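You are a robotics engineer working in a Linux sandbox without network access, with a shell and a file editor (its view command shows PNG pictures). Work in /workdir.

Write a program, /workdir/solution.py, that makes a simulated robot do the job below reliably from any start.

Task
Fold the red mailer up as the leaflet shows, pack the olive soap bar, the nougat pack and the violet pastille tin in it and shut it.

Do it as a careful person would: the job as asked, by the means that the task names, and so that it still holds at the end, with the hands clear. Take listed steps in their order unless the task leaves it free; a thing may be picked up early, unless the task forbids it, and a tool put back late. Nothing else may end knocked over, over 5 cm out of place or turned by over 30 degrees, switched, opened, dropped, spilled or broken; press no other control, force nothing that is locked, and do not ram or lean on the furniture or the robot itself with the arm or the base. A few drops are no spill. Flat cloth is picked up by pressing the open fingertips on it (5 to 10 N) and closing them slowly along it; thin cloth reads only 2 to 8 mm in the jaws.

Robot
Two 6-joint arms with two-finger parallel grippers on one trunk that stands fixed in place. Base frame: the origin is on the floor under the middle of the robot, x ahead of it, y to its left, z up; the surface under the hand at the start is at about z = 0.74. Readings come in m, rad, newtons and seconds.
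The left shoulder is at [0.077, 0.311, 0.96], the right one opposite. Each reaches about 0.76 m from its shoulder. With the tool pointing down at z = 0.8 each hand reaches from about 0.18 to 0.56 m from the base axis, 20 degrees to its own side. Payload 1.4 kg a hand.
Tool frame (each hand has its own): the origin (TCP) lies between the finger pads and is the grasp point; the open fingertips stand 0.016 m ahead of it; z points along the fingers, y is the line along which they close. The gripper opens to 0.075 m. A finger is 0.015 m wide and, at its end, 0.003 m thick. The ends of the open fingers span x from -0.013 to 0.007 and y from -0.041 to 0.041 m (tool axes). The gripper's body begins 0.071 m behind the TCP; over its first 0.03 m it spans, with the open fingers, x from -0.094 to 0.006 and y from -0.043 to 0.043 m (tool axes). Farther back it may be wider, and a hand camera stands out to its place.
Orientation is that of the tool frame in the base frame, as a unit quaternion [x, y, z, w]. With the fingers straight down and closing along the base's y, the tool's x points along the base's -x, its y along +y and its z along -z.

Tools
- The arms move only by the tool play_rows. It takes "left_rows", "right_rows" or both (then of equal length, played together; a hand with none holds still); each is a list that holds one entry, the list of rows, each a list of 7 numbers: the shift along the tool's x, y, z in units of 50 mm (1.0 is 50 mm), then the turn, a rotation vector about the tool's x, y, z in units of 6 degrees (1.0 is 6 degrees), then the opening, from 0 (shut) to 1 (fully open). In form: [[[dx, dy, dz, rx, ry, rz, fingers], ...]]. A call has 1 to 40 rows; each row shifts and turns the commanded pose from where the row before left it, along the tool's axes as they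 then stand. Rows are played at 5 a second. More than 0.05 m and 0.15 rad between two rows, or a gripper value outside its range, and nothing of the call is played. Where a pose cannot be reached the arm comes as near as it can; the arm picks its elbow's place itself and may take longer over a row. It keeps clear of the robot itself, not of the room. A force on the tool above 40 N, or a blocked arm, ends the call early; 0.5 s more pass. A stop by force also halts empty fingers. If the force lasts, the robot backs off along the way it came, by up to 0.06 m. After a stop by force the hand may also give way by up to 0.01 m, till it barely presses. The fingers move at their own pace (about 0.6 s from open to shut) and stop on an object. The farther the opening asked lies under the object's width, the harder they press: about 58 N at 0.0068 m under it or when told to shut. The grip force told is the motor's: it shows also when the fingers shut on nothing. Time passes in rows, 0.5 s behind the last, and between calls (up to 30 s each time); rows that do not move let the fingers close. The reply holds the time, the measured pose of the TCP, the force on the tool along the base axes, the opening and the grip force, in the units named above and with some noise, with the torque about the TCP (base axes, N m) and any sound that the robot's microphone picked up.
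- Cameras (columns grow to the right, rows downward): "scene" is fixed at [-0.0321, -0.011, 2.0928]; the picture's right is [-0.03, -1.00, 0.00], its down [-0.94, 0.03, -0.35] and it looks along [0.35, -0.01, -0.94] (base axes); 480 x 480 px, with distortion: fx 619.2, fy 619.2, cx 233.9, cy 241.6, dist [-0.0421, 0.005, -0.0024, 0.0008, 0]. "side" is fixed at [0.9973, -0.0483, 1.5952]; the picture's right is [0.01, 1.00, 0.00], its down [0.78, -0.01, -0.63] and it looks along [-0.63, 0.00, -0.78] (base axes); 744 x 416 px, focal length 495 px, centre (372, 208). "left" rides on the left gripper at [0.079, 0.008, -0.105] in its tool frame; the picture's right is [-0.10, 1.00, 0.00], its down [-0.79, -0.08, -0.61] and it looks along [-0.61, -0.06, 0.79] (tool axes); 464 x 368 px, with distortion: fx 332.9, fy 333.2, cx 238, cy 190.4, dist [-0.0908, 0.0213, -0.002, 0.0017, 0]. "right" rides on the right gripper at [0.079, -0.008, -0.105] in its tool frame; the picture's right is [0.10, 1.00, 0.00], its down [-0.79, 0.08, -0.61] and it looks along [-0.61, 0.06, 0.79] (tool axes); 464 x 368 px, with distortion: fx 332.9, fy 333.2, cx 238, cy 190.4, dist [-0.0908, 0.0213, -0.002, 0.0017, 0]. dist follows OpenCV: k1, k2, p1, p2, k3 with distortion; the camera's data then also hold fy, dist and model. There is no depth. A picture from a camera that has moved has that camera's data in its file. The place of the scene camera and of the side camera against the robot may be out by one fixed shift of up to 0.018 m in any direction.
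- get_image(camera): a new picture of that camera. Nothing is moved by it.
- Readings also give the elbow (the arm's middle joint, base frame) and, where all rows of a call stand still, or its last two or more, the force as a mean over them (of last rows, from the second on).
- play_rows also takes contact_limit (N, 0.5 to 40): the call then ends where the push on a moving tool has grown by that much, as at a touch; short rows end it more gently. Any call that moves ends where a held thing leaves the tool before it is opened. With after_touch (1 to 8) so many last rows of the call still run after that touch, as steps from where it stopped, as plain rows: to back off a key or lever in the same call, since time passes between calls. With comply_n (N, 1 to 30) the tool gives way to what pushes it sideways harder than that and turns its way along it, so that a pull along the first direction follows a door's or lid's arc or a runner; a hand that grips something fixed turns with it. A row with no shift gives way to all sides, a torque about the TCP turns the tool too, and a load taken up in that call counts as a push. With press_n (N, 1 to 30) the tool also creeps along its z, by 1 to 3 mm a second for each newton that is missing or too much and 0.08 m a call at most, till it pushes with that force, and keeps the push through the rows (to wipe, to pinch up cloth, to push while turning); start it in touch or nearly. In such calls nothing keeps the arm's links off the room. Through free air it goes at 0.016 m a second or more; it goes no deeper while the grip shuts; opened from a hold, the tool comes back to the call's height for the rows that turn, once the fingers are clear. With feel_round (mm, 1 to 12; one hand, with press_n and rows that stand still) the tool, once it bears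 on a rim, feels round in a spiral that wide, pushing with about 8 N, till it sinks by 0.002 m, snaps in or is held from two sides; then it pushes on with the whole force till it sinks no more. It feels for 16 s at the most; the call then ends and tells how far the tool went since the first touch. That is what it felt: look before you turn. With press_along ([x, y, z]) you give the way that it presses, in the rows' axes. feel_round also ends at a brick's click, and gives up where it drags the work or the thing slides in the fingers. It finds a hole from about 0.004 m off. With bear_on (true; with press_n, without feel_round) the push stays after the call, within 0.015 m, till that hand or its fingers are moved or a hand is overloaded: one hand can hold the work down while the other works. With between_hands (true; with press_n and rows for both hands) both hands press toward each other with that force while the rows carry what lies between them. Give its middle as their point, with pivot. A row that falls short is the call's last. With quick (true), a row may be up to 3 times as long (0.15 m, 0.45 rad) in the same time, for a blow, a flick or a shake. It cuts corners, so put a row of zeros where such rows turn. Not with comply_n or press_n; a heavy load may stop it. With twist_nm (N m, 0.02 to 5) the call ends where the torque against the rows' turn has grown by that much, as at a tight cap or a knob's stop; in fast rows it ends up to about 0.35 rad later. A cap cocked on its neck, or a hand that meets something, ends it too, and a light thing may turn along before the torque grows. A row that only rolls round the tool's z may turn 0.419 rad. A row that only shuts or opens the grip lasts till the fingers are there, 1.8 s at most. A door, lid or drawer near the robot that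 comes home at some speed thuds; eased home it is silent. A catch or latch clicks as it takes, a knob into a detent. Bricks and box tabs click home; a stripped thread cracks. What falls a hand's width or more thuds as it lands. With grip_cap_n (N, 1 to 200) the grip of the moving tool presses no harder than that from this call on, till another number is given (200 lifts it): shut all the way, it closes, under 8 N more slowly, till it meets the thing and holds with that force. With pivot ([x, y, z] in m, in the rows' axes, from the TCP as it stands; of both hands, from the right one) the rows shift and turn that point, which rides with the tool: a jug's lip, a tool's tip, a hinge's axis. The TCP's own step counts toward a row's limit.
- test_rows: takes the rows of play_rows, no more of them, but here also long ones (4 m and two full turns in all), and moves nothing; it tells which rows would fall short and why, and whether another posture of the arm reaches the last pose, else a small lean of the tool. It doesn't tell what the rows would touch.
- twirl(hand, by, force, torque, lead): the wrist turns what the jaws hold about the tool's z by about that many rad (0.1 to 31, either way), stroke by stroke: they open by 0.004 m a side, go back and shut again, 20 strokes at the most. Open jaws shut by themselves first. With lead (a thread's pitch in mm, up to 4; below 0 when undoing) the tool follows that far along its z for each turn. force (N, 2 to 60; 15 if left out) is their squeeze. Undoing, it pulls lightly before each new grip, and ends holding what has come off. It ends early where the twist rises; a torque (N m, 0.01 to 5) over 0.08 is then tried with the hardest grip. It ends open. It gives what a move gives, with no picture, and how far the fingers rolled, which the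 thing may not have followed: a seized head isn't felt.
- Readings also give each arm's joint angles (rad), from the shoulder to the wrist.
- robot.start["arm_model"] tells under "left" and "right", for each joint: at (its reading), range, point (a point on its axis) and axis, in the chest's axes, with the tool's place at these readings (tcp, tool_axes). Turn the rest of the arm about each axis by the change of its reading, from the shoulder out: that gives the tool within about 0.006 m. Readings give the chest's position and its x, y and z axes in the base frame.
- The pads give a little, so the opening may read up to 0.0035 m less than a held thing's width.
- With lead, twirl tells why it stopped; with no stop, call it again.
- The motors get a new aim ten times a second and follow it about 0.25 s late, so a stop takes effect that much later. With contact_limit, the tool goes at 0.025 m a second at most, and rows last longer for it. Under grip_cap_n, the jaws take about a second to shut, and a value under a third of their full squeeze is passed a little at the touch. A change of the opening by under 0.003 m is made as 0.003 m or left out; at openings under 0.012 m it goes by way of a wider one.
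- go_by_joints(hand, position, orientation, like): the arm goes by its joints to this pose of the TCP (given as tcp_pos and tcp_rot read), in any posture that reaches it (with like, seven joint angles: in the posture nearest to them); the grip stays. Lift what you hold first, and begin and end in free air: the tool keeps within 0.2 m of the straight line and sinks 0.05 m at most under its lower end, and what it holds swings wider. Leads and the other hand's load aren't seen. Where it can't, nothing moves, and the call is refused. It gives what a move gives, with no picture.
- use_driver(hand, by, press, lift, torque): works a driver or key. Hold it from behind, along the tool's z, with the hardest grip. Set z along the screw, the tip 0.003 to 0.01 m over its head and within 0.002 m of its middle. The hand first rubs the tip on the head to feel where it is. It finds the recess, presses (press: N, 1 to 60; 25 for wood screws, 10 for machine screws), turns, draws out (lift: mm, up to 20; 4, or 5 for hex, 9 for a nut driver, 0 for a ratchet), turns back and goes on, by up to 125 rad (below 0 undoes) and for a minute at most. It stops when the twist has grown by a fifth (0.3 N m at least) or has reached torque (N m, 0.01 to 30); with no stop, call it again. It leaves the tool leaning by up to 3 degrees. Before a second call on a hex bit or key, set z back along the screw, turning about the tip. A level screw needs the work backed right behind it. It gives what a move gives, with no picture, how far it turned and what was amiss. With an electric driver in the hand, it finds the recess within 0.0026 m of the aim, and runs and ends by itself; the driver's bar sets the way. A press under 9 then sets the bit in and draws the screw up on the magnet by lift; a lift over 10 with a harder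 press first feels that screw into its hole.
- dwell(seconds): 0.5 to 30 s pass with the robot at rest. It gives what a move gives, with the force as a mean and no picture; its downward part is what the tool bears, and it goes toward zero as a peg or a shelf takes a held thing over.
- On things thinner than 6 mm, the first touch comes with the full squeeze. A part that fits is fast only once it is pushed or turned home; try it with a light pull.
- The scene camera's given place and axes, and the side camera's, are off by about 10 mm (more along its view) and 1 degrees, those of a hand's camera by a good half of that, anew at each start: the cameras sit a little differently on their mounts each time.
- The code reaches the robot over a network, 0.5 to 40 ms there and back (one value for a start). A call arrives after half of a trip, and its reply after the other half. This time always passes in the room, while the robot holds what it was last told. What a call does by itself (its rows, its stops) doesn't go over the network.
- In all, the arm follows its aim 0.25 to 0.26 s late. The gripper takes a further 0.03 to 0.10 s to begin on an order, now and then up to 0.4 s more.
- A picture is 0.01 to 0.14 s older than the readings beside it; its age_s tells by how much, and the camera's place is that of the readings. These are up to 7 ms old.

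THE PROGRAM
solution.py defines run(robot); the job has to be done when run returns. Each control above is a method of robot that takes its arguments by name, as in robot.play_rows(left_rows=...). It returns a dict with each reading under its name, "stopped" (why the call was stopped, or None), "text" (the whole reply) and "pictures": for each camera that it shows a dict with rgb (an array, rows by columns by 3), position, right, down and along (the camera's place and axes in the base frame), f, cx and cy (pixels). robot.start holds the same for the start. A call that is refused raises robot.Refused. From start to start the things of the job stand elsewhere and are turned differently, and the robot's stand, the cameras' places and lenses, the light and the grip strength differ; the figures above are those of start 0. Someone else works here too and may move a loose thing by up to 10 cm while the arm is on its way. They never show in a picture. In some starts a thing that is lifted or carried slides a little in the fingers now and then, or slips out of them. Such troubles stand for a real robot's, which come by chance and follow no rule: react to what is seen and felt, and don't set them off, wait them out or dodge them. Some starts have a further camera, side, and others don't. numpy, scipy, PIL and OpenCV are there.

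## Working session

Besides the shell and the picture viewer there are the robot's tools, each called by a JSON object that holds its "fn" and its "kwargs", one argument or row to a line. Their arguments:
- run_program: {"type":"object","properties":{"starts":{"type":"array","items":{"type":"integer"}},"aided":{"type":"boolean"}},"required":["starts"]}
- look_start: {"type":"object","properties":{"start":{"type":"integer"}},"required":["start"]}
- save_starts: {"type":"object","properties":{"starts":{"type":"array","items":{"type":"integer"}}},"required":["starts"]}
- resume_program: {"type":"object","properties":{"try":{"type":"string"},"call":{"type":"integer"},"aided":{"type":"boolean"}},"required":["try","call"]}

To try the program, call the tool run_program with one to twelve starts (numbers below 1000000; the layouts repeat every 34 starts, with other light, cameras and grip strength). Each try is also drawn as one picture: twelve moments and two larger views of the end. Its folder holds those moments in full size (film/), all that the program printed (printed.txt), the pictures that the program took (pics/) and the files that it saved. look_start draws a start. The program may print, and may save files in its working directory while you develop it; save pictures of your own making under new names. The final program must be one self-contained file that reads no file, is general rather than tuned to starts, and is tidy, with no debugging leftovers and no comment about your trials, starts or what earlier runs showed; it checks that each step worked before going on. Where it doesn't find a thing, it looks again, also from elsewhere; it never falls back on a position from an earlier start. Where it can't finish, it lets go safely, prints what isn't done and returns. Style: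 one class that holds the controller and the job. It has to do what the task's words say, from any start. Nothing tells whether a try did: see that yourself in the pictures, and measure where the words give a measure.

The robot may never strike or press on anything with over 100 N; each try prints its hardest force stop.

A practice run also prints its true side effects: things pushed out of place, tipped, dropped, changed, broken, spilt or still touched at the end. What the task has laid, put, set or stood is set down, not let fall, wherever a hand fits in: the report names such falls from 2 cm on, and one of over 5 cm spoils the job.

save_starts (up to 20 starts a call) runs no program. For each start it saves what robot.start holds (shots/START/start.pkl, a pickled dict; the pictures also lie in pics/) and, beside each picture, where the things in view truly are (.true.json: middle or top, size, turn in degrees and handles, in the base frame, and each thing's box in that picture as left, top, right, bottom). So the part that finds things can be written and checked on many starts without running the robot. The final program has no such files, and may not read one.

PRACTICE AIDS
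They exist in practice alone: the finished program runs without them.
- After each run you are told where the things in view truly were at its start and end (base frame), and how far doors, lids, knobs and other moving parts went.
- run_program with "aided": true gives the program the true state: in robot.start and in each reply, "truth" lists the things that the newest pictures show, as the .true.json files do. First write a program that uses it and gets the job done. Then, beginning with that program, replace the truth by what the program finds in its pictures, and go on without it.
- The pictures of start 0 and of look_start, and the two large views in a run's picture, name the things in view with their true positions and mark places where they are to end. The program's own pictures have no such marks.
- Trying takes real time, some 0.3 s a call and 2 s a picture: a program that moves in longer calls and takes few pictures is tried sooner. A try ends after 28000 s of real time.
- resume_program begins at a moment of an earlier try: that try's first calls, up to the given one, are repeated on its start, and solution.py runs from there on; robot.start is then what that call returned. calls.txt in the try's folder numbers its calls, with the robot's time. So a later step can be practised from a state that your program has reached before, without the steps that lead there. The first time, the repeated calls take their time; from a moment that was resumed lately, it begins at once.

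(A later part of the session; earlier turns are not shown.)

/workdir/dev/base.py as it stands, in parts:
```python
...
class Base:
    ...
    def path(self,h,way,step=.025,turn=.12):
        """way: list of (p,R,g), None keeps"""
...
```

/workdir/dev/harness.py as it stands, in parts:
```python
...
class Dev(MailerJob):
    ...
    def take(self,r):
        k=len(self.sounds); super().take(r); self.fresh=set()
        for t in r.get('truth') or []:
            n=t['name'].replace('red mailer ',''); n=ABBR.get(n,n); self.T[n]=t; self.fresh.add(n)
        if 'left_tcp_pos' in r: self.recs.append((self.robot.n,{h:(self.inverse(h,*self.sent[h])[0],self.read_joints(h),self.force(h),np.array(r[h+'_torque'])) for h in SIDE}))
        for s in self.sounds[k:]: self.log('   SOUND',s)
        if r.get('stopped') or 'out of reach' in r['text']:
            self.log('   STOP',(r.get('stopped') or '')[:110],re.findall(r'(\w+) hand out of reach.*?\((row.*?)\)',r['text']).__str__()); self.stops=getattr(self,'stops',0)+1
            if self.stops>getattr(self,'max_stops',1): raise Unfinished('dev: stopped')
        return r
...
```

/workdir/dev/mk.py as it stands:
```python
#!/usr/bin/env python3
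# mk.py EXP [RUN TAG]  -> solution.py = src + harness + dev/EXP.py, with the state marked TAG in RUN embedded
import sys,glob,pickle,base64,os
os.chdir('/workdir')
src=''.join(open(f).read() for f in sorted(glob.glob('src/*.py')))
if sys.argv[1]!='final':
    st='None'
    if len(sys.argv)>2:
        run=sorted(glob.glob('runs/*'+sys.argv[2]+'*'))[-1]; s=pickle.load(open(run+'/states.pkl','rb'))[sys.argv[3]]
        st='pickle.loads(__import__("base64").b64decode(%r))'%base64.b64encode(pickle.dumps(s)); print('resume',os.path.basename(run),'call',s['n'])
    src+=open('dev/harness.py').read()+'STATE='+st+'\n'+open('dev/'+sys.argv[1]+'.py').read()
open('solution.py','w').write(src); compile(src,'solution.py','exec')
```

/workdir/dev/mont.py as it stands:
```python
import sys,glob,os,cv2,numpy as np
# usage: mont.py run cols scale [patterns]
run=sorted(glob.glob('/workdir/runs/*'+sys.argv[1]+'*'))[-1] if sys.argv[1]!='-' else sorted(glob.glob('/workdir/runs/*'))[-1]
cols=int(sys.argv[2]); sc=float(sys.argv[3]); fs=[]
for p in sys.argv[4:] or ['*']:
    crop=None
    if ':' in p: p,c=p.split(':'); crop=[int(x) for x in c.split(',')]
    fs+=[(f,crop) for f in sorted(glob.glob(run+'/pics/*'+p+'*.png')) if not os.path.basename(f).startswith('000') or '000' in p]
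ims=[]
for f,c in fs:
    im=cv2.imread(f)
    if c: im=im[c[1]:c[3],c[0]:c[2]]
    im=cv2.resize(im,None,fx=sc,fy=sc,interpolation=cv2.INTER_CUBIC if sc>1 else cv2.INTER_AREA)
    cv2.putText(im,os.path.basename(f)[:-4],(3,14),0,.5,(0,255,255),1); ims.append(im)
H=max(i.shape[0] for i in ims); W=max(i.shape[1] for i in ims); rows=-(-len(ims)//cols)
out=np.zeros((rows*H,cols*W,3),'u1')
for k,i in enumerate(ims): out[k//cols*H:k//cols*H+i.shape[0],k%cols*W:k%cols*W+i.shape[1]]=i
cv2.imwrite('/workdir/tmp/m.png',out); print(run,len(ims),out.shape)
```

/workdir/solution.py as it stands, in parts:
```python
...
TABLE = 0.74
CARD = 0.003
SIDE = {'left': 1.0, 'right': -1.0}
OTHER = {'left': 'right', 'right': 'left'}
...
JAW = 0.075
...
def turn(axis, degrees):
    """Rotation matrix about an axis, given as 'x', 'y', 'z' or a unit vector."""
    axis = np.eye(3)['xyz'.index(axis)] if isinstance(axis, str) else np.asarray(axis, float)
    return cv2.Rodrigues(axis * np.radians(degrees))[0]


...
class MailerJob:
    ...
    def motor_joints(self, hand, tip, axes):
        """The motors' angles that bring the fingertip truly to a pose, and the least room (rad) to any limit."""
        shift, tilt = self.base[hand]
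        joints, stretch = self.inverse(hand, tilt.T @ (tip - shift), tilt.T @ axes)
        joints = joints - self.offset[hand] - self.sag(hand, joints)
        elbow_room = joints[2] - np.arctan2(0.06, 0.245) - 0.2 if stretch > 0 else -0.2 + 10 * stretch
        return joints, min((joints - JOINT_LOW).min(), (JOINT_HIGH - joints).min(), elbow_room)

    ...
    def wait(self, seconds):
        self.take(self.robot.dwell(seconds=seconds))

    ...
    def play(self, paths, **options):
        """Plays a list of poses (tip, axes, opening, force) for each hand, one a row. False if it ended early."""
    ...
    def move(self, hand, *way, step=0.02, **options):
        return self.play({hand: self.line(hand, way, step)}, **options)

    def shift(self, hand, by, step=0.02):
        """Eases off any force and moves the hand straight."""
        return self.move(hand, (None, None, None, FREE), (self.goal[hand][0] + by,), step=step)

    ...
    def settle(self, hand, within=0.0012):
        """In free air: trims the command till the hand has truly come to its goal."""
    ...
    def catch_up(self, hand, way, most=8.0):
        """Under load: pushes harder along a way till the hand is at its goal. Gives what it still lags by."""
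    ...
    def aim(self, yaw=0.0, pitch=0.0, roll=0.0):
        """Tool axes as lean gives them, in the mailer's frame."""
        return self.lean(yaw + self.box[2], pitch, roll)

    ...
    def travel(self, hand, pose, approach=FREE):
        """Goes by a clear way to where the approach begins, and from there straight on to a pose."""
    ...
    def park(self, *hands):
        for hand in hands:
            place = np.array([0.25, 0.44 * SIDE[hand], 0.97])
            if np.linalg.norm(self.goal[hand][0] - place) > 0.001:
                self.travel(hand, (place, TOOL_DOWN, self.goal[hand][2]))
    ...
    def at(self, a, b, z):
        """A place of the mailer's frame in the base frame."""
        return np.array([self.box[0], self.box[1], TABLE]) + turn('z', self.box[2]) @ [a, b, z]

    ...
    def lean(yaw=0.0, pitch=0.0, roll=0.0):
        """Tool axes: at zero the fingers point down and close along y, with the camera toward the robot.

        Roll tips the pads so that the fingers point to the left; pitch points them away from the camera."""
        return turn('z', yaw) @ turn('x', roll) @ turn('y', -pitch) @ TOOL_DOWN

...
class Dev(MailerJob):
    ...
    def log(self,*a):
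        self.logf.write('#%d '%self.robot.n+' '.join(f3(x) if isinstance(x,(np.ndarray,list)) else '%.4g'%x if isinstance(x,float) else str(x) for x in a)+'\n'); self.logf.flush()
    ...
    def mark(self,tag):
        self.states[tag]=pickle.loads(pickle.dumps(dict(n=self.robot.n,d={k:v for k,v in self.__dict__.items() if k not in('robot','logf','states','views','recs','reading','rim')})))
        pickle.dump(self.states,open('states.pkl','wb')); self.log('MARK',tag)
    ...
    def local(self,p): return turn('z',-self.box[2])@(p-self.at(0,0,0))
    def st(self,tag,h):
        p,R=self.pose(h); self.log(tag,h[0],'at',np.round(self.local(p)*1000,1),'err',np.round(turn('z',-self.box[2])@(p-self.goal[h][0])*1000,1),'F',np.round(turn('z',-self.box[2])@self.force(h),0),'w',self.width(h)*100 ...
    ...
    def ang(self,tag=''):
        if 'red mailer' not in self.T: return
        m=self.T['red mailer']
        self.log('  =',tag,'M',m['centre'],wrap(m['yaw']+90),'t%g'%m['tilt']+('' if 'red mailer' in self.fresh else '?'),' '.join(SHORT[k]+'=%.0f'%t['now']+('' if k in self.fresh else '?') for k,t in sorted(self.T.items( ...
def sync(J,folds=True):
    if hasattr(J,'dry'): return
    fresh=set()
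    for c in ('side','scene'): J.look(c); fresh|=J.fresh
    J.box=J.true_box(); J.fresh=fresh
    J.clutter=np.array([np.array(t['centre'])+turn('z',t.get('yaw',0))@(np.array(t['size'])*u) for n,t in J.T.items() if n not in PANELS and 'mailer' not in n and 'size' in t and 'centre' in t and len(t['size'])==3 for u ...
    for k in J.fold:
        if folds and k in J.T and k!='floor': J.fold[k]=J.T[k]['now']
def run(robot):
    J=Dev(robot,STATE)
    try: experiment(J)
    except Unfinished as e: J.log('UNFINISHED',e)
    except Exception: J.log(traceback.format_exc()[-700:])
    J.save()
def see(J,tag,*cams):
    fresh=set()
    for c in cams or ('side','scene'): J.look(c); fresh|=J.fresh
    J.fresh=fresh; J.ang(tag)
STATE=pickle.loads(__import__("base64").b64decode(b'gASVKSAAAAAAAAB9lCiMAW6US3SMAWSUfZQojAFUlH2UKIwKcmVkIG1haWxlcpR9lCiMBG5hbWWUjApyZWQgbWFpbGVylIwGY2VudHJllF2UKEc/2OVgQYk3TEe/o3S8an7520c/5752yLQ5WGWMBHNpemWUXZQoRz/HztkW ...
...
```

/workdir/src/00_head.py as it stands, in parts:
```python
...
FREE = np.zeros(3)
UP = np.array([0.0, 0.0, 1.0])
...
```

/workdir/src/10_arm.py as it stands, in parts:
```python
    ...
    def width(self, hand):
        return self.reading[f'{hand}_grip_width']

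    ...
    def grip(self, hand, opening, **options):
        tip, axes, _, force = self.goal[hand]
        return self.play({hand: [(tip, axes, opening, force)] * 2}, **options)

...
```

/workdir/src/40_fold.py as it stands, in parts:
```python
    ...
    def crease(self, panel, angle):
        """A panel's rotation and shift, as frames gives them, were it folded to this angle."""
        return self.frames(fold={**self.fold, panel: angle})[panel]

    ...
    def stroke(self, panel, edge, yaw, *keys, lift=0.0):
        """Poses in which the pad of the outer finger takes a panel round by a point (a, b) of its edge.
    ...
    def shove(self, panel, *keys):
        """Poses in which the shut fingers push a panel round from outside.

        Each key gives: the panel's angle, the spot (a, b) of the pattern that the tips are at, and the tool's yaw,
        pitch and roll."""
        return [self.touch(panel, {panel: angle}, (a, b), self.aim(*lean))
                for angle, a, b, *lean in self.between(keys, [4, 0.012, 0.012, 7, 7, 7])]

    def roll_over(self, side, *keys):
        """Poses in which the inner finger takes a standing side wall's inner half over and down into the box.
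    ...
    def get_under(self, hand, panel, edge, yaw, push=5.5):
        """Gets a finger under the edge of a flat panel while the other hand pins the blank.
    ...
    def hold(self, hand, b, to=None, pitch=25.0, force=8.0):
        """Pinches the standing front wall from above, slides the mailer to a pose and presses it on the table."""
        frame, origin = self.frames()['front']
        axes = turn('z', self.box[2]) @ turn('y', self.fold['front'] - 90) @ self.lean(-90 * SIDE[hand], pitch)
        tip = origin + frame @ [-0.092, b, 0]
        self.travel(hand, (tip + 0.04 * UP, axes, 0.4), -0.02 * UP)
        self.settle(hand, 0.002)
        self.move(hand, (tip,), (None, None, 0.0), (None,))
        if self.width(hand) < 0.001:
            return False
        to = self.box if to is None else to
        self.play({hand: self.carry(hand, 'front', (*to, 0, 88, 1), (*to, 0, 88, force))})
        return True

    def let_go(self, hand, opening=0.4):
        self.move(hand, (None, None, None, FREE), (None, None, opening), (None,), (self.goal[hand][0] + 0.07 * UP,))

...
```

```bash
cd /workdir
cat > dev/x17.py <<'E'
def ear(J,h,name,roll=62):
    s=SIDE[h]; sa,yaws,end=dict(back=(1,(0,0,16,36),146),front=(-1,(0,0,12,17),140))[name]
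    p=f'{h} {name} ear'; a=sa*.074
    K=[(-35,a,s*.133,s*yaws[0],0,-s*roll),(30,a,s*.13,s*yaws[1],0,-s*roll),(90,a,s*.127,s*yaws[2],0,-s*roll),(end,a,s*.127,s*yaws[3],0,-s*roll)]
    first=J.shove(p,K[0])[0]; out=J.aim(*K[0][3:])[:,2]
    J.travel(h,first,.05*out); J.settle(h,.002)
    J.play({h:J.shove(p,*K)}); J.catch_up(h,J.crease(p,end)[0][:,2],5); J.wait(7)
    J.fold[p]=84; J.shift(h,-.09*J.goal[h][1][:,2]); see(J,name,'side')
def nudge(J,h):
    s=SIDE[h]; K=[(62,.185,s*.11,0,0,-s*62),(96,.185,s*.11,0,0,-s*62)]
    first=J.shove('back',K[0])[0]; J.travel(h,first,.04*first[1][:,2]); J.play({h:J.shove('back',*K)}); see(J,'nudge','side'); J.fold['back']=85
    J.play({h:J.shove('back',K[1],(72,*K[0][1:]))}); J.shift(h,-.06*first[1][:,2]); see(J,'','side')
def lift_side(J,h):
    s=SIDE[h]; o=OTHER[h]; p=f'{h} outer'; E=(.008,s*.2238)
    k=J.get_under(h,p,E,0); J.st('under',h)
    k2=(25,.006,2,.45,0,35,40); k3=(50,.016,0,.45,0,34,38); k4=(92,.018,0,.45,0,33,15); k5=(50,.016,0,.45,0,33,40)
    J.play({h:J.stroke(p,E,0,k,k2,k3,k4,lift=1.5)}); J.fold[p]=90; J.wait(4)
    J.fold[p]=50; J.play({h:J.stroke(p,E,0,k4,k5,(50,-.02,0,.45,0,33,40))}); see(J,'lifted','side')
def roll(J,h):
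    s=SIDE[h]; p=f'{h} outer'
    K=[(35,0,s*.2,0,33,-s*52),(60,0,s*.197,0,33,-s*42),(90,0,s*.197,0,33,-s*20)]
    first=J.shove(p,K[0])[0]; J.travel(h,first,.04*first[1][:,2])
    J.play({h:J.shove(p,*K)}); J.fold[p]=90; J.st('up2',h); see(J,'','side'); J.mark('up2')
    R=[(0,.034,0,20,2),(30,.034,.5,20,3.5),(60,.034,.76,18,3),(90,.034,.68,16,3),(120,.034,.56,14,3),(150,.034,.39,8,2),(172,.036,.24,0,0)]
    for i in range(len(R)-1):
        J.play({h:J.roll_over(h,*R[i:i+2])}); J.fold.update({f'{h} top':min(R[i+1][0],90),f'{h} inner':max(R[i+1][0]-90,0)}); J.st('r%d'%R[i+1][0],h); see(J,'','side')
    J.move(h,(J.at(0,s*.090,.027),J.aim(0,33,0),.1),(None,None,0.),(None,)); J.st('shut',h); see(J,'shut'); J.wait(3)
def experiment(J):
    J.max_stops=2; sync(J)
    J.hold('right',.02); ear(J,'left','back'); J.let_go('right'); J.park('right','left'); sync(J); J.ang('ears'); J.mark('ears')
    J.hold('left',.02,pitch=36,force=14); lift_side(J,'right'); nudge(J,'right'); roll(J,'right')
    J.let_go('right',.9); see(J,'free'); J.let_go('left'); J.park('right','left'); sync(J); J.ang('R'); J.mark('R')
E
sed -i "s/(\*to, 0, 88, 1), (\*to, 0, 88, force)/(*to, 0, 90, 1), (*to, 0, 90, force)/" src/40_fold.py
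python3 dev/mk.py x17 046 ears; cat > tmp/d.py <<'E'
import sys,time; sys.path.insert(0,'/workdir/dev'); import fake,solution as S
from solution import *
def f(J):
    J.hold('left',.02,pitch=36,force=14); S.lift_side(J,'right'); S.nudge(J,'right'); S.roll(J,'right')
fake.run(f,[(.395,0,0)],{'front':86,'back':78,'left front ear':85,'right front ear':85,'left back ear':85,'right back ear':85})
E
python3 tmp/d.py
```

```text
resume 046_start6 call 196
(0.395, 0, 0) ok
```

{"fn": "resume_program", "kwargs": {
  "try": "046_start6",
  "call": 196,
  "aided": true
}}

```text
start 6: the program ran to its end; ended at 491 s after 68 calls; force stops 0; side effects: none; picture: runs/047_start6/film.png
truly, at the start (base frame, m): red mailer middle [0.417, -0.08, 0.741], turned -90.0 degrees; olive soap bar middle [0.566, 0.16, 0.748], turned -23.0 degrees; red mailer inside top [0.421, -0.08, 0.743], turned -90.0 degrees; nougat pack middle [0.536, -0.344, 0.748], turned -64.0 degrees; violet pastille tin middle [0.382, 0.238, 0.748], turned -32.0 degrees; red mailer right front ear middle [0.333, -0.194, 0.741], turned to -0.0 degrees (shut 90.0, open 0.0); red mailer front wall middle [0.332, -0.08, 0.741], turned to 0.0 degrees (shut 90.0, open 0.0); red mailer left front ear middle [0.333, 0.034, 0.741], turned to -0.0 degrees (shut 90.0, open 0.0); red mailer right outer wall middle [0.417, -0.205, 0.741], turned to -0.0 degrees (shut 90.0, open 0.0); red mailer right wall top middle [0.417, -0.24, 0.741], turned to 0.0 degrees (shut 90.0, open 0.0); red mailer left wall top middle [0.417, 0.08, 0.741], turned to 0.0 degrees (shut 90.0, open 0.0); red mailer left inner wall middle [0.417, 0.114, 0.741], turned to 0.0 degrees (shut 90.0, open 0.0); red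 mailer left outer wall middle [0.417, 0.045, 0.741], turned to -0.0 degrees (shut 90.0, open 0.0); red mailer right inner wall middle [0.417, -0.274, 0.741], turned to 0.0 degrees (shut 90.0, open 0.0); red mailer right back ear middle [0.501, -0.194, 0.741], turned to 0.0 degrees (shut 90.0, open 0.0); red mailer back wall middle [0.503, -0.08, 0.741], turned to -0.0 degrees (shut 90.0, open 0.0)
truly, at the end (base frame, m): red mailer middle [0.395, -0.001, 0.741], turned -89.0 degrees; olive soap bar middle [0.546, 0.179, 0.748], turned -11.0 degrees; red mailer inside top [0.399, -0.001, 0.743], turned -89.0 degrees; nougat pack middle [0.536, -0.344, 0.748], turned -64.0 degrees; violet pastille tin middle [0.382, 0.249, 0.749], turned -37.0 degrees; small tower leg middle [0.299, -0.414, 0.766], turned -90.0 degrees; small tower leg middle [0.305, -0.483, 0.766], turned 90.0 degrees; tower arch middle [0.368, -0.435, 0.762], turned -90.0 degrees; small tower leg middle [0.299, -0.546, 0.766], turned 0.0 degrees; tower arch middle [0.368, -0.52, 0.762], turned -90.0 degrees; tower arch middle [0.42, -0.435, 0.762], turned -90.0 degrees; small tower leg middle [0.299, -0.603, 0.766], turned -90.0 degrees; tower arch middle [0.42, -0.52, 0.762], turned -90.0 degrees; large tower leg middle [0.497, -0.431, 0.773], turned 180.0 degrees; narrow tower shaft middle [0.34, -0.66, 0.761], turned -90.0 degrees; large tower leg middle [0.487, -0.517, 0.773], turned -90.0 degrees
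truly, parts that move: red mailer right front ear turns from 90 (shut) to 0 (open) degrees: -0 at the start, -6.4 to 147 on the way, 89.4 at the end; red mailer front wall turns from 90 (shut) to 0 (open) degrees: 0 at the start, 0 to 90.7 on the way, 85.8 at the end; red mailer left front ear turns from 90 (shut) to 0 (open) degrees: -0 at the start, -6.4 to 145 on the way, 85.4 at the end; red mailer right outer wall turns from 90 (shut) to 0 (open) degrees: -0 at the start, -0 to 90.4 on the way, 51.2 at the end; red mailer right wall top turns from 90 (shut) to 0 (open) degrees: 0 at the start, 0 to 92.4 on the way, 52.2 at the end; red mailer left wall top turns from 90 (shut) to 0 (open) degrees: 0 at the start, -0.1 to 0 on the way, -0.1 at the end; red mailer left inner wall turns from 90 (shut) to 0 (open) degrees: 0 at the start, 0 to 0.1 on the way, 0.1 at the end; red mailer left outer wall turns from 90 (shut) to 0 (open) degrees: -0 at the start, -0 to 0.4 on the way, 0.2 at the end
```

```bash
cd /workdir; dev/lg | sed 's/M \[[^]]*\] //'
```

```text
== runs/047_start6
#213 = back 0 t0 back=74 front=90 LBE=84 LFE=85 RBE=83 RFE=87
#218 = ears 0 t0 back=74? front=86? LBE=84? LFE=85? RBE=83? RFE=87?
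#218 MARK ears
#227 under r at [1.3 -206.6 21.7] err [.1 -3.5 -6] F [2 -4 2] w 39
#231 = lifted 1 t0 back=74 front=90 LBE=84 LFE=85 RBE=83 RFE=87 RO=49
#231 UNREACH right [.5248 -.1473 .8689] -.02202 [-.0187 1.356 .4182 1.468 .47 -.0471]
#234 = nudge 1 t1 back=92 front=91 LBE=84 LFE=85 lid=2 RBE=88 RFE=87? RO=47 RW=3
#237 = 1 t0 back=85 RBE=83
#239 up2 r at [-2.1 -101.5 101.7] err [-2.1 -3.4 -3.5] F [-4 -5 -0] w 0
#240 = 1 t0 back=84 RBE=88 RFE=89 RI=2 RO=85 RT=3
#240 MARK up2
#241 r30 r at [-2.9 -86.6 95.4] err [-2.9 6.7 -.3] F [-4 -4 2] w 37.5
#242 = 1 t0 RBE=90 RI=14 RO=90 RT=26
#243 r60 r at [-2.5 -79.7 78.4] err [-2.5 6.2 -1.1] F [-3 -2 3] w 57.5
#244 = 1 t0 RT=53
#245 r90 r at [-2.7 -77.7 55.8] err [-2.7 -1.7 -5.1] F [2 2 3] w 50.8
#246 = 1 t0 RO=87 RT=90
#247 r120 r at [-2.4 -81.7 39.5] err [-2.4 -6.7 -5.3] F [1 0 3] w 42.5
#248 = 1 t0 RI=41 RT=92
#249 r150 r at [.3 -82.4 32.5] err [.3 -1.1 -1.3] F [1 2 1] w 29
#250 = 1 t0 RI=59 RO=89
#251 r172 r at [-.7 -83.4 30.9] err [-.7 4.9 2.1] F [0 -1 3] w 19.8
#252 = 1 t0 RI=71
#253 shut r at [-.7 -83.5 30.9] err [-.7 6.5 3.9] F [-2 -3 7] w 18.7
#255 = shut 1 t0 back=84 front=90 LBE=84 LFE=85 RBE=89 RFE=89 RI=76 RO=89 RT=89
#259 = free 1 t0 back=84 front=90 LBE=84 LFE=85 RBE=83 RFE=89? RI=44 RO=51 RT=52
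#264 = R 1 t0 back=84? front=86? LBE=84? LFE=85? RBE=83? RFE=89? RI=44? RO=51? RT=52?
#264 MARK R
```

```bash
cd /workdir
cat > dev/x18.py <<'E'
def experiment(J):
    h,o='right','left'; s=-1; J.max_stops=3
    R=[(0,.034,0,20,2),(30,.034,.5,20,3.5),(60,.034,.76,18,3),(90,.036,.68,14,3),(120,.04,.6,6,3),(155,.044,.42,0,2)]
    if not J.play({h:J.roll_over(h,*R)}): J.play({h:J.roll_over(h,*R[-2:])})
    J.st('r155',h); see(J,'','side')
    J.move(h,(J.at(0,s*.086,.024),J.aim(0,33,0),.3,FREE)); J.grip(h,0.,grip_cap_n=12); J.st('shut',h); see(J,'shut','side')
    for f in (4,8,12):
        J.move(h,(None,None,None,f*UP)); J.st('lift%d'%f,h); see(J,'','side')
        if J.width(h)<.012: break
    J.move(h,(J.at(0,s*.09,.026),None,None,FREE)); J.grip(h,0.,grip_cap_n=30); J.st('hard',h); see(J,'','side')
    for f in (8,16,24):
        if J.sounds and 'click' in J.sounds[-1]: break
        J.move(h,(None,None,None,-f*UP)); J.wait(1); J.st('pull%d'%f,h); see(J,'','side')
    J.grip(h,0.,grip_cap_n=200); J.wait(1); J.st('full',h); see(J,'','side'); J.mark('shut')
    J.let_go(h,.9); see(J,'free')
E
python3 dev/mk.py x18 047 up2
```

```text
resume 047_start6 call 240
```

{"fn": "resume_program", "kwargs": {
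  "try": "047_start6",
  "call": 240,
  "aided": true
}}

```text
start 6: the program ran to its end; ended at 492 s after 29 calls; force stops 0; side effects: gift mailer front is still touched; picture: runs/048_start6/film.png
truly, at the start (base frame, m): red mailer middle [0.417, -0.08, 0.741], turned -90.0 degrees; olive soap bar middle [0.566, 0.16, 0.748], turned -23.0 degrees; red mailer inside top [0.421, -0.08, 0.743], turned -90.0 degrees; nougat pack middle [0.536, -0.344, 0.748], turned -64.0 degrees; violet pastille tin middle [0.382, 0.238, 0.748], turned -32.0 degrees; red mailer right front ear middle [0.333, -0.194, 0.741], turned to -0.0 degrees (shut 90.0, open 0.0); red mailer front wall middle [0.332, -0.08, 0.741], turned to 0.0 degrees (shut 90.0, open 0.0); red mailer left front ear middle [0.333, 0.034, 0.741], turned to -0.0 degrees (shut 90.0, open 0.0); red mailer right outer wall middle [0.417, -0.205, 0.741], turned to -0.0 degrees (shut 90.0, open 0.0); red mailer right wall top middle [0.417, -0.24, 0.741], turned to 0.0 degrees (shut 90.0, open 0.0); red mailer left wall top middle [0.417, 0.08, 0.741], turned to 0.0 degrees (shut 90.0, open 0.0); red mailer left inner wall middle [0.417, 0.114, 0.741], turned to 0.0 degrees (shut 90.0, open 0.0); red mailer left outer wall middle [0.417, 0.045, 0.741], turned to -0.0 degrees (shut 90.0, open 0.0); red mailer right inner wall middle [0.417, -0.274, 0.741], turned to 0.0 degrees (shut 90.0, open 0.0); red mailer right back ear middle [0.501, -0.194, 0.741], turned to 0.0 degrees (shut 90.0, open 0.0); red mailer back wall middle [0.503, -0.08, 0.741], turned to -0.0 degrees (shut 90.0, open 0.0)
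truly, at the end (base frame, m): red mailer middle [0.397, 0.0, 0.742], turned -89.0 degrees; olive soap bar middle [0.546, 0.179, 0.748], turned -11.0 degrees; red mailer inside top [0.401, 0.0, 0.743], turned -89.0 degrees; nougat pack middle [0.536, -0.344, 0.748], turned -64.0 degrees; violet pastille tin middle [0.382, 0.249, 0.749], turned -37.0 degrees; red mailer front wall middle [0.342, -0.002, 0.773], turned to 89.3 degrees (shut 90.0, open 0.0); red mailer right wall top middle [0.399, -0.09, 0.805], turned to 74.2 degrees (shut 90.0, open 0.0); red mailer right inner wall middle [0.399, -0.087, 0.775], turned to 104.9 degrees (shut 90.0, open 0.0); red mailer left front ear middle [0.364, 0.091, 0.772], turned to 85.4 degrees (shut 90.0, open 0.0); red mailer right outer wall middle [0.399, -0.094, 0.773], turned to 89.7 degrees (shut 90.0, open 0.0); red mailer right front ear middle [0.368, -0.091, 0.772], turned to 89.5 degrees (shut 90.0, open 0.0); red mailer right lid wing middle [0.463, -0.104, 0.857], turned to 1.4 degrees (shut 90.0, open 0.0); red mailer right back ear middle [0.432, -0.09, 0.774], turned to 89.5 degrees (shut 90.0, open 0.0); red mailer left back ear middle [0.428, 0.093, 0.774], turned to 83.8 degrees (shut 90.0, open 0.0); red mailer back wall middle [0.454, 0.001, 0.773], turned to 84.0 degrees (shut 90.0, open 0.0); red mailer lid middle [0.461, 0.001, 0.856], turned to 1.3 degrees (shut 90.0, open 0.0)
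truly, parts that move: red mailer right front ear turns from 90 (shut) to 0 (open) degrees: -0 at the start, -0 to 90 on the way, 89.5 at the end; red mailer front wall turns from 90 (shut) to 0 (open) degrees: 0 at the start, 0 to 91.2 on the way, 89.3 at the end; red mailer left front ear turns from 90 (shut) to 0 (open) degrees: -0 at the start, -0 to 85.4 on the way, 85.4 at the end; red mailer right outer wall turns from 90 (shut) to 0 (open) degrees: -0 at the start, -0 to 90.4 on the way, 89.7 at the end; red mailer right wall top turns from 90 (shut) to 0 (open) degrees: 0 at the start, 0 to 91.7 on the way, 74.2 at the end; red mailer left wall top turns from 90 (shut) to 0 (open) degrees: 0 at the start, -0.1 to 0 on the way, -0.1 at the end; red mailer left inner wall turns from 90 (shut) to 0 (open) degrees: 0 at the start, 0 to 0.1 on the way, 0.1 at the end; red mailer left outer wall turns from 90 (shut) to 0 (open) degrees: -0 at the start, -0 to 0.5 on the way, 0.5 at the end
```

```bash
cd /workdir; dev/lg | sed 's/M \[[^]]*\] //'
```

```text
== runs/048_start6
#241 r155 r at [-.3 -84.1 21.6] err [-.3 -3.1 -3.6] F [0 1 2] w 31
#242 = 1 t0 RI=69 RO=89 RT=92
#244 shut r at [-1.2 -83.3 21] err [-1.2 2.7 -3] F [-0 0 0] w 21.3
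#245 = shut 1 t0 back=84 front=90 LBE=84 LFE=85 RBE=90 RFE=90 RI=82 RO=90 RT=84
#246 lift4 r at [-.5 -83.6 21.6] err [-.5 2.4 -2.4] F [-3 -2 -4] w 20.8
#247 = 1 t0 
#248 lift8 r at [.7 -82.9 25.2] err [.7 3.1 1.2] F [4 3 -8] w 17.3
#249 = 1 t2 front=91 RI=94 RT=76
#250 lift12 r at [2.3 -85.3 29.2] err [2.3 .7 5.2] F [0 1 -8] w 9.5
#251 = 2 t2 RI=111 RT=69
#253 hard r at [3.3 -88.4 26.7] err [3.3 1.6 .7] F [1 1 1] w 8.8
#254 = 2 t1 
#256 pull8 r at [2.8 -88.8 24.8] err [2.8 1.2 -1.2] F [1 1 10] w 8.8
#257 = 1 t0 front=89
#259 pull16 r at [.7 -90.6 23.3] err [.7 -.6 -2.7] F [-0 -0 20] w 8.8
#260 = 1 t0 
#262 pull24 r at [-3.4 -94.3 17] err [-3.4 -4.3 -9] F [0 0 27] w 8.8
#263 = 1 t0 RI=107 RT=73
#265 full r at [-3.2 -94.7 17.1] err [-3.2 -4.7 -8.9] F [-1 -0 28] w 8.5
#266 = 1 t0 
#266 MARK shut
#269 = free 1 t0 back=84 front=89 LBE=84 LFE=85 RBE=90 RFE=90 RI=105 RO=90 RT=74
```

```bash
cd /workdir; ls runs/048_start6; tail -22 runs/048_start6/calls.txt | cut -c1-220; grep -il "click\|sound" runs/*/log.txt runs/*/calls.txt | head; python3 dev/mont.py 048 2 2.5 $(ls runs/048_start6/pics | grep side.png | tail -1 | cut -c1-8):280,60,520,240 $(ls runs/048_start6/pics | grep scene.png | tail -1 | cut -c1-8):20,60,260,240
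```

```text
calls.txt
film
film.png
log.txt
pics
printed.txt
recs.pkl
solution.py
states.pkl
views.pkl
248 474.9 s play_rows
249 474.9 s get_image
250 476.7 s play_rows
251 476.7 s get_image
252 477.9 s play_rows
253 478.8 s play_rows
254 478.8 s get_image
255 479.8 s play_rows
256 481.3 s dwell
257 481.4 s get_image
258 482.3 s play_rows
259 483.8 s dwell
260 483.8 s get_image
261 484.7 s play_rows
262 486.2 s dwell
263 486.3 s get_image
264 487.2 s play_rows
265 488.7 s dwell
266 488.7 s get_image
267 492.1 s play_rows
268 492.1 s get_image
269 492.1 s get_image
/workdir/runs/048_start6 2 (450, 1200, 3)
```

View /workdir/tmp/m.png

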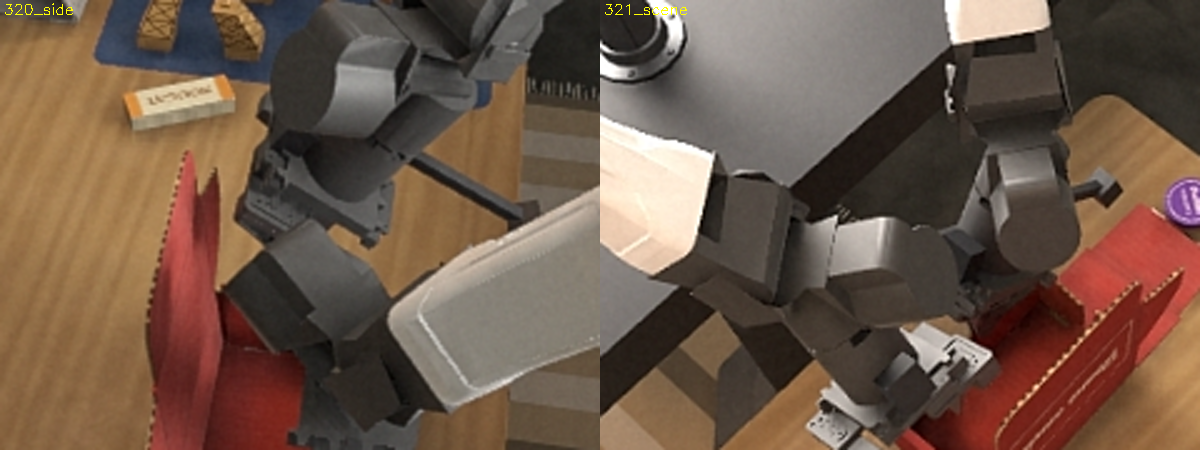

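```bash
cd /workdir
python3 - <<'E'
p='/workdir/dev/harness.py'; s=open(p).read()
s=s.replace("        k=len(self.sounds);","        open('texts.txt','a').write('#%d %s\\n%s\\n'%(self.robot.n,[k for k in r if not k.startswith(('left','right'))],r.get('text','')[:1500]))\n        k=len(self.sounds);")
open(p,'w').write(s)
s=open('/workdir/dev/x17.py').read()
s=s[:s.index('def roll(')]+'''def roll(J,h):
    s=SIDE[h]; p=f'{h} outer'
    K=[(35,0,s*.2,0,33,-s*52),(60,0,s*.197,0,33,-s*42),(90,0,s*.197,0,33,-s*20)]
    first=J.shove(p,K[0])[0]; J.travel(h,first,.04*first[1][:,2])
    J.play({h:J.shove(p,*K)}); J.fold[p]=90; J.st('up2',h); see(J,'','side'); J.mark('up2')
    R=[(0,.034,0,20,2),(30,.034,.5,20,3.5),(60,.034,.76,18,3),(90,.036,.68,14,3),(120,.04,.6,6,3),(150,.044,.45,0,2)]
    if not J.play({h:J.roll_over(h,*R)}): J.play({h:J.roll_over(h,*R[-2:])})
    J.fold.update({f'{h} top':90,f'{h} inner':90})
    J.move(h,(J.at(0,s*.087,.024),J.aim(0,33,0),.3,FREE)); J.grip(h,0.,grip_cap_n=12); J.st('shut',h); see(J,'shut','side')
    for f in (7,10,13,16):
        J.move(h,(None,None,None,f*UP)); J.st('lift%d'%f,h); see(J,'','side')
        if J.width(h)<.012: break
    J.move(h,(J.at(0,s*.09,.026),None,None,FREE)); J.grip(h,0.,grip_cap_n=30)
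    J.move(h,(None,None,None,-24*UP)); J.wait(1); J.st('pull',h); see(J,'','side'); J.grip(h,0.,grip_cap_n=200)
    J.let_go(h,.9); see(J,'free','side')
def press(J,h):
    s=SIDE[h]; R=J.aim(-90*s,0,0) if 0 else J.aim(-60*s,25,0)
    J.travel(h,(J.at(0,s*.09,.08),R,0.),-.02*UP); J.settle(h); J.move(h,(J.at(0,s*.09,.068),),step=.005)
    for f in (8,16,24):
        J.move(h,(None,None,None,-f*UP)); J.wait(1); J.st('press%d'%f,h); see(J,'','side')
    J.shift(h,.05*UP); see(J,'','side')
def experiment(J):
    J.max_stops=3; J.fold.update({'right top':90,'right inner':90}); J.let_go('right',.9); J.let_go('left'); J.park('left'); press(J,'right'); J.park('right'); sync(J); J.ang('R'); J.mark('R')
    J.hold('right',-.02,(.395,-.05,0),pitch=36,force=14); lift_side(J,'left'); roll(J,'left'); J.let_go('right'); J.park('right'); press(J,'left'); J.park('left'); sync(J); J.ang('L'); J.mark('sides')
'''
open('/workdir/dev/x18.py','w').write(s)
E
python3 dev/mk.py x18 048 shut; cat > tmp/d.py <<'E'
import sys,time; sys.path.insert(0,'/workdir/dev'); import fake,solution as S
from solution import *
def f(J):
    S.press(J,'right'); J.park('right'); J.hold('right',-.02,(.395,-.05,0),pitch=36,force=14); S.lift_side(J,'left'); S.roll(J,'left'); J.let_go('right'); J.park('right'); S.press(J,'left')
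fake.run(f,[(.395,0,0)],{'front':86,'back':84,'left front ear':85,'right front ear':85,'left back ear':85,'right back ear':85,'right outer':90,'right top':90,'right inner':90})
E
python3 tmp/d.py
```

```text
resume 048_start6 call 266
(0.395, 0, 0) press8: card_r=8(flap) | press16: card_r=8(flap) | press24: card_r=8(flap) | : card_r=8(flap) | shut: card_l=1(LI) | pull: plat_l=3 | free: plat_l=3 | press8: arms=15(knuck/body) card_l=8(flap) | press16: card_l=8(flap) | press24: card_l=8(flap) | : card_l=8(flap)
```

```bash
cd /workdir; sed -i "s/R=J.aim(-90\*s,0,0) if 0 else J.aim(-60\*s,25,0)/R=J.aim(0,28,0)/" dev/x18.py; python3 dev/mk.py x18 048 shut; python3 tmp/d.py
```

```text
resume 048_start6 call 266
(0.395, 0, 0) shut: card_l=1(LI) | pull: plat_l=3 | free: plat_l=3 | press8: arms=15(knuck/body)
```

{"fn": "resume_program", "kwargs": {
  "try": "048_start6",
  "call": 266,
  "aided": true
}}

```text
start 6: the program ran to its end; ended at 610 s after 75 calls; force stops 0; side effects: none; picture: runs/049_start6/film.png
truly, at the start (base frame, m): red mailer middle [0.417, -0.08, 0.741], turned -90.0 degrees; olive soap bar middle [0.566, 0.16, 0.748], turned -23.0 degrees; red mailer inside top [0.421, -0.08, 0.743], turned -90.0 degrees; nougat pack middle [0.536, -0.344, 0.748], turned -64.0 degrees; violet pastille tin middle [0.382, 0.238, 0.748], turned -32.0 degrees; red mailer right front ear middle [0.333, -0.194, 0.741], turned to -0.0 degrees (shut 90.0, open 0.0); red mailer front wall middle [0.332, -0.08, 0.741], turned to 0.0 degrees (shut 90.0, open 0.0); red mailer left front ear middle [0.333, 0.034, 0.741], turned to -0.0 degrees (shut 90.0, open 0.0); red mailer right outer wall middle [0.417, -0.205, 0.741], turned to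 -0.0 degrees (shut 90.0, open 0.0); red mailer right wall top middle [0.417, -0.24, 0.741], turned to 0.0 degrees (shut 90.0, open 0.0); red mailer left wall top middle [0.417, 0.08, 0.741], turned to 0.0 degrees (shut 90.0, open 0.0); red mailer left inner wall middle [0.417, 0.114, 0.741], turned to 0.0 degrees (shut 90.0, open 0.0); red mailer left outer wall middle [0.417, 0.045, 0.741], turned to -0.0 degrees (shut 90.0, open 0.0); red mailer right inner wall middle [0.417, -0.274, 0.741], turned to 0.0 degrees (shut 90.0, open 0.0); red mailer right back ear middle [0.501, -0.194, 0.741], turned to 0.0 degrees (shut 90.0, open 0.0); red mailer back wall middle [0.503, -0.08, 0.741], turned to -0.0 degrees (shut 90.0, open 0.0)
truly, at the end (base frame, m): red mailer middle [0.383, -0.001, 0.742], turned -75.0 degrees; olive soap bar middle [0.546, 0.179, 0.748], turned -11.0 degrees; red mailer inside top [0.387, 0.0, 0.743], turned -75.0 degrees; nougat pack middle [0.536, -0.344, 0.748], turned -64.0 degrees; violet pastille tin middle [0.383, 0.25, 0.749], turned -36.0 degrees; small tower leg middle [0.299, -0.414, 0.766], turned -90.0 degrees; small tower leg middle [0.305, -0.483, 0.766], turned 90.0 degrees; tower arch middle [0.368, -0.435, 0.762], turned -90.0 degrees; small tower leg middle [0.299, -0.546, 0.766], turned 0.0 degrees; tower arch middle [0.368, -0.52, 0.762], turned -90.0 degrees; tower arch middle [0.42, -0.435, 0.762], turned -90.0 degrees; small tower leg middle [0.299, -0.603, 0.766], turned -90.0 degrees; tower arch middle [0.42, -0.52, 0.762], turned -90.0 degrees; large tower leg middle [0.497, -0.431, 0.773], turned 180.0 degrees; large tower leg middle [0.487, -0.517, 0.773], turned -90.0 degrees; narrow tower shaft middle [0.34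, -0.66, 0.761], turned -90.0 degrees
truly, parts that move: red mailer right front ear turns from 90 (shut) to 0 (open) degrees: -0 at the start, -0 to 90 on the way, 89.5 at the end; red mailer front wall turns from 90 (shut) to 0 (open) degrees: 0 at the start, 0 to 91.2 on the way, 89.9 at the end; red mailer left front ear turns from 90 (shut) to 0 (open) degrees: -0 at the start, -0 to 93.3 on the way, 52.6 at the end; red mailer right outer wall turns from 90 (shut) to 0 (open) degrees: -0 at the start, -0 to 90.4 on the way, 89.6 at the end; red mailer right wall top turns from 90 (shut) to 0 (open) degrees: 0 at the start, 0 to 93.8 on the way, 92.6 at the end; red mailer left wall top turns from 90 (shut) to 0 (open) degrees: 0 at the start, -0.1 to 0 on the way, 0 at the end; red mailer left inner wall turns from 90 (shut) to 0 (open) degrees: 0 at the start, 0 to 0.1 on the way, 0.1 at the end; red mailer left outer wall turns from 90 (shut) to 0 (open) degrees: -0 at the start, -0.1 to 0.5 on the way, -0.1 at the end
```

```bash
cd /workdir; dev/lg | sed 's/M \[[^]]*\] //'; head -c 1500 runs/049*/texts.txt; grep -i "sound\|hear\|click" runs/049*/texts.txt | cut -c1-200 | sort | uniq -c | head
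```

```text
== runs/049_start6
#274 SOUND heard: click, click
#275 press8 r at [1.5 -89.2 69.9] err [1.5 .8 1.9] F [-1 -1 10] w 0
#276 = 1 t0 back=88 RI=98 RT=82
#278 press16 r at [-.2 -90 67.3] err [-.2 0 -.7] F [-1 0 20] w 0
#279 = 1 t0 RI=91 RT=90
#281 press24 r at [-3.8 -93.5 61.7] err [-3.8 -3.5 -6.3] F [-1 -0 27] w 0
#282 = 1 t0 RI=87 RT=94
#284 = 1 t0 
#287 = R 1 t0 back=88? front=89? LBE=84? LFE=85? RBE=90? RFE=90? RI=87? RO=90? RT=93?
#287 MARK R
#299 under l at [.7 191.2 33.4] err [-.6 -11.9 5.8] F [-0 -0 4] w 38.5
#303 = lifted 1 t0 back=88 front=89 LBE=84? LFE=85 RBE=90 RFE=90 RI=87 RO=90 RT=93
#305 up2 l at [2.4 98.9 106.1] err [2.4 .8 .9] F [-3 2 0] w 0
#306 = 1 t0 
#306 MARK up2
#309 shut l at [1.9 94.3 23.4] err [1.9 7.3 -.6] F [-1 2 -0] w 2.7
#310 = shut 1 t0 back=88 front=89 LBE=93 LFE=93 RBE=90? RFE=90 RI=87 RO=90 RT=93
#311 lift7 l at [5.4 95.2 27.3] err [5.4 8.2 3.3] F [-4 7 -9] w 2.7
#312 = 0 t1 
#315 STOP [('left', "row 6: the arm would meet the robot's body; short by .026 m and .07 rad")]
#317 pull l at [-8.2 97.9 12.9] err [-8.2 7.9 -13.1] F [2 -0 20] w 2.5
#318 = 1 t0 LBE=88 LFE=88
#321 = free 1 t0 back=89 front=89 LBE=84 LFE=86 RBE=90 RFE=90 RI=87 RO=90 RT=93
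#329 press8 l at [-23.4 110.1 40.1] err [-23.4 20.1 -27.9] F [-0 -2 1] w 0
#330 = 2 t0 LFE=52
#332 press16 l at [-57.6 139.1 13.4] err [-57.6 49.1 -54.6] F [1 -1 0] w 0
#333 = 14 t0 LFE=40
#335 press24 l at [-75.8 152.4 3.9] err [-75.8 62.4 -64.1] F [2 -3 6] w 0
#336 = 17 t0 LFE=28
#338 = 15 t6 LFE=53
#341 = L 15 t0 back=89? front=90? LBE=84? LFE=53? RBE=90? RFE=90? RI=87? RO=90? RT=93?
#341 MARK sides
#266 ['stopped', 'text', 'clock', 'chest position', 'chest axes', 'taken', 'truth', 'pictures', 'arm_model']
taken
#267 ['stopped', 'text', 'clock', 'chest position', 'chest axes', 'truth', 'pictures']
clock: 492.1
left_tcp_pos: [0.3319, 0.0048, 0.8038]
left_tcp_rot: [0.679, 0.646, -0.216, 0.274]
left_ft_force: [0.6, 0.2, 14.7]
left_torque: [0.0, 0.13, 0.09]
left_grip_width: 0.0025
left_grip_force: 59.3
left_joint angles: [0.705, 0.41, 0.0, 2.203, -0.024, 1.096, -0.778]
left_elbow: [0.1552, 0.2189, 1.202]
right_tcp_pos: [0.389, -0.0968, 0.8395]
right_tcp_rot: [-0.007, 0.966, -0.005, 0.257]
right_ft_force: [4.7, 3.7, -0.1]
right_torque: [-0.01, 0.12, 0.0]
right_grip_width: 0.0678
right_grip_force: 0.1
right_joint angles: [0.625, 0.339, 0.0, 2.044, 0.328, 1.871, 0.545]
right_elbow: [0.1468, -0.2368, 1.209]
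right joints allow a turn about the tool's z of: [1.396, -2.618]
chest position: [-0.0001, -0.0001, 0.9601]
chest axes: [[1.0, 0.0, 0.0002], [0.0, 1.0, 0.0], [-0.0002, 0.0, 1.0]]
#268 ['stopped', 'text', 'clock', 'chest position', 'chest axes', 'truth', 'pictures']
clock: 494.8
left_tcp_pos: [0.3394, 0.0074, 0.8733]
left_tcp_rot: [0.68, 0.648, -0.21, 0.271]
left_ft_force: [-1.8, 0.7, -0.5]
left_torque: [-0.04, -0.06, 0.07]
left_grip_width: 0.0295
left_grip_force: 0.1
left_joint angles: [0.691, 0.253, 0.0, 2.07, 0.278, 1.101, -0.796]
left_elbow: [0.1259, 0.2452, 1.216]
right_tcp_pos: [0.3894, -0.0976, 0.8391]
right_tcp_rot: [-0.006, 0.967, -0.006, 0.256]
right_ft_force: [1.3,       1 #274 ['stopped', 'text', 'clock', 'chest position', 'chest axes', 'heard', 'truth', 'pictures']
      1 heard: click, click
```

```bash
cd /workdir
grep -n "lifted\|= R" runs/049*/log.txt; grep -A22 '^#29[0-9]' runs/049*/texts.txt | grep -E '^#|left_tcp_pos|left_ft' | cut -c1-45 | paste - - - | tail -7
```

```text
9:#287   = R M [0.398 -0.002 0.741] 1 t0 back=88? front=89? LBE=84? LFE=85? RBE=90? RFE=90? RI=87? RO=90? RT=93?
12:#303   = lifted M [0.399 -0.042 0.742] 1 t0 back=88 front=89 LBE=84? LFE=85 RBE=90 RFE=90 RI=87 RO=90 RT=93
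#294 ['stopped', 'text', 'clock', 'chest posi	left_tcp_pos: [0.3931, 0.1559, 0.7628]	left_ft_force: [4.8, -0.2, -2.1]
#295 ['stopped', 'text', 'clock', 'chest posi	left_tcp_pos: [0.392, 0.1581, 0.7621]	left_ft_force: [-5.4, 0.7, 0.1]
#296 ['stopped', 'text', 'clock', 'chest posi	left_tcp_pos: [0.3942, 0.1572, 0.764]	left_ft_force: [-1.0, 0.2, 0.7]
#297 ['stopped', 'text', 'clock', 'chest posi	left_tcp_pos: [0.3953, 0.1531, 0.7574]	left_ft_force: [-5.2, 4.2, 7.7]
#298 ['stopped', 'text', 'clock', 'chest posi	left_tcp_pos: [0.3934, 0.1407, 0.7595]	left_ft_force: [2.6, 3.8, 5.4]
#299 ['stopped', 'text', 'clock', 'chest posi	left_tcp_pos: [0.3815, 0.1423, 0.8002]	left_ft_force: [-0.4, -0.1, 3.8]
#300 ['stopped', 'text', 'clock', 'chest posi		
```

```bash
cd /workdir
python3 - <<'E'
s=open('/workdir/dev/x18.py').read()
s=s[:s.index('def press(')].replace("J.let_go(h,.9); see(J,'free','side')","J.let_go(h,.9); see(J,'free','side'); press(J,h)").replace("J.mark('up2')","").replace("J.move(h,(None,None,None,-24*UP)); J.wait(1)","J.move(h,(None,None,None,-16*UP))").replace("J.at(0,s*.087,.024),J.aim(0,33,0)","J.at(0,s*.087,.024),J.aim(0,33,0)")
s+='''def press(J,h):
    s=SIDE[h]; R=J.aim(0,28,0)
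    J.move(h,(J.at(0,s*.09,.082),R,0.)); J.settle(h); J.move(h,(J.at(0,s*.09,.069),),(None,None,None,-16*UP),step=.005); J.wait(.5); J.st('press',h)
    J.shift(h,.05*UP); see(J,'','side')
PACK={'olive soap bar':(.046,-.012,.04,90,5,-8,10),'violet pastille tin':(.05,-.019,-.037,0,20,0,10),'nougat pack':(.032,.032,-.014,90,12,22,6.5)}
def pack(J,h,name):
    s=SIDE[h]; w,a,b,yaw,pitch,roll,cap=PACK[name]; t=J.T[name]; c=np.array(t['centre']); c[2]=TABLE+.004+.01*np.sin(np.radians(pitch))
    yaws=[t['yaw']+90+180*k for k in range(-2,3)] if 'tin' not in name else [-20*s]
    py=max(yaws,key=lambda y:J.motor_joints(h,c,J.lean(y,pitch))[1]); R=J.lean(py,pitch); c=c+.003*R[:,0]*[1,1,0]; op=min(1,(w+.026)/JAW)
    J.travel(h,(c+.025*UP,R,op),-.03*UP); J.settle(h); J.move(h,(c,),step=.01); J.st('at',h); J.grip(h,0.,grip_cap_n=cap); J.st('grip',h); J.shift(h,.06*UP); J.st('lift',h)
    R=turn('z',J.box[2])@turn('y',-roll)@J.lean(-s*yaw,pitch); p=J.at(a,b,c[2]-TABLE+CARD+.002+w/2*abs(np.sin(np.radians(roll))))+.003*R[:,0]*[1,1,0]
    down=turn('z',J.box[2])@np.array([np.tan(np.radians(max(roll,0)))*.6,0,-1])
    J.travel(h,(p-.085*down,R,0.),-.02*UP); J.settle(h); J.st('over',h); J.move(h,(p-.01*down,),step=.012); J.st('in',h); J.move(h,(p,None,None,-2*UP),step=.005); J.st('down',h); see(J,'','side')
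    J.move(h,(None,None,(w+.007)/JAW,FREE),(None,)); J.st('open',h); J.move(h,(p-.1*down,),step=.012); J.grip(h,.5,grip_cap_n=200); J.park(h); sync(J); J.ang(name); J.log(J.local(np.array(J.T[name]['centre'])),J.T[name]['yaw']-J.box[2],J.T[name]['tilt'])
def experiment(J):
    J.max_stops=3; sync(J)
    J.hold('right',-.02,(.41,-.05,0),pitch=36,force=14); sync(J,False); J.ang('held'); lift_side(J,'left'); roll(J,'left'); J.let_go('right'); J.park('right','left'); sync(J); J.ang('L'); J.mark('sides')
    if J.fold['left outer']<85: return
    pack(J,'left','olive soap bar'); pack(J,'left','violet pastille tin'); pack(J,'right','nougat pack'); J.mark('packed')
'''
open('/workdir/dev/x19.py','w').write(s)
E
python3 dev/mk.py x19 049 R; cat > tmp/d.py <<'E'
import sys,time; sys.path.insert(0,'/workdir/dev'); import fake,solution as S
from solution import *
DONE={'front':90,'back':89,**{f'{s} {n}':90 for s in SIDE for n in ('front ear','back ear','outer','top','inner')}}
def f(J):
    J.T=S.STATE['d']['T']
    for h,n in (('left','olive soap bar'),('left','violet pastille tin'),('right','nougat pack')): S.pack(J,h,n)
fake.run(f,[(.41,-.05,0)],DONE)
E
python3 tmp/d.py
```

```text
resume 049_start6 call 287
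(0.41, -0.05, 0) over: room_l=8(j4) card_l=10(flap) | in: card_l=8(flap) | down: card_l=8(flap) | open: card_l=8(flap) | olive soap bar: room_l=8(j4) card_l=9(lid)
```

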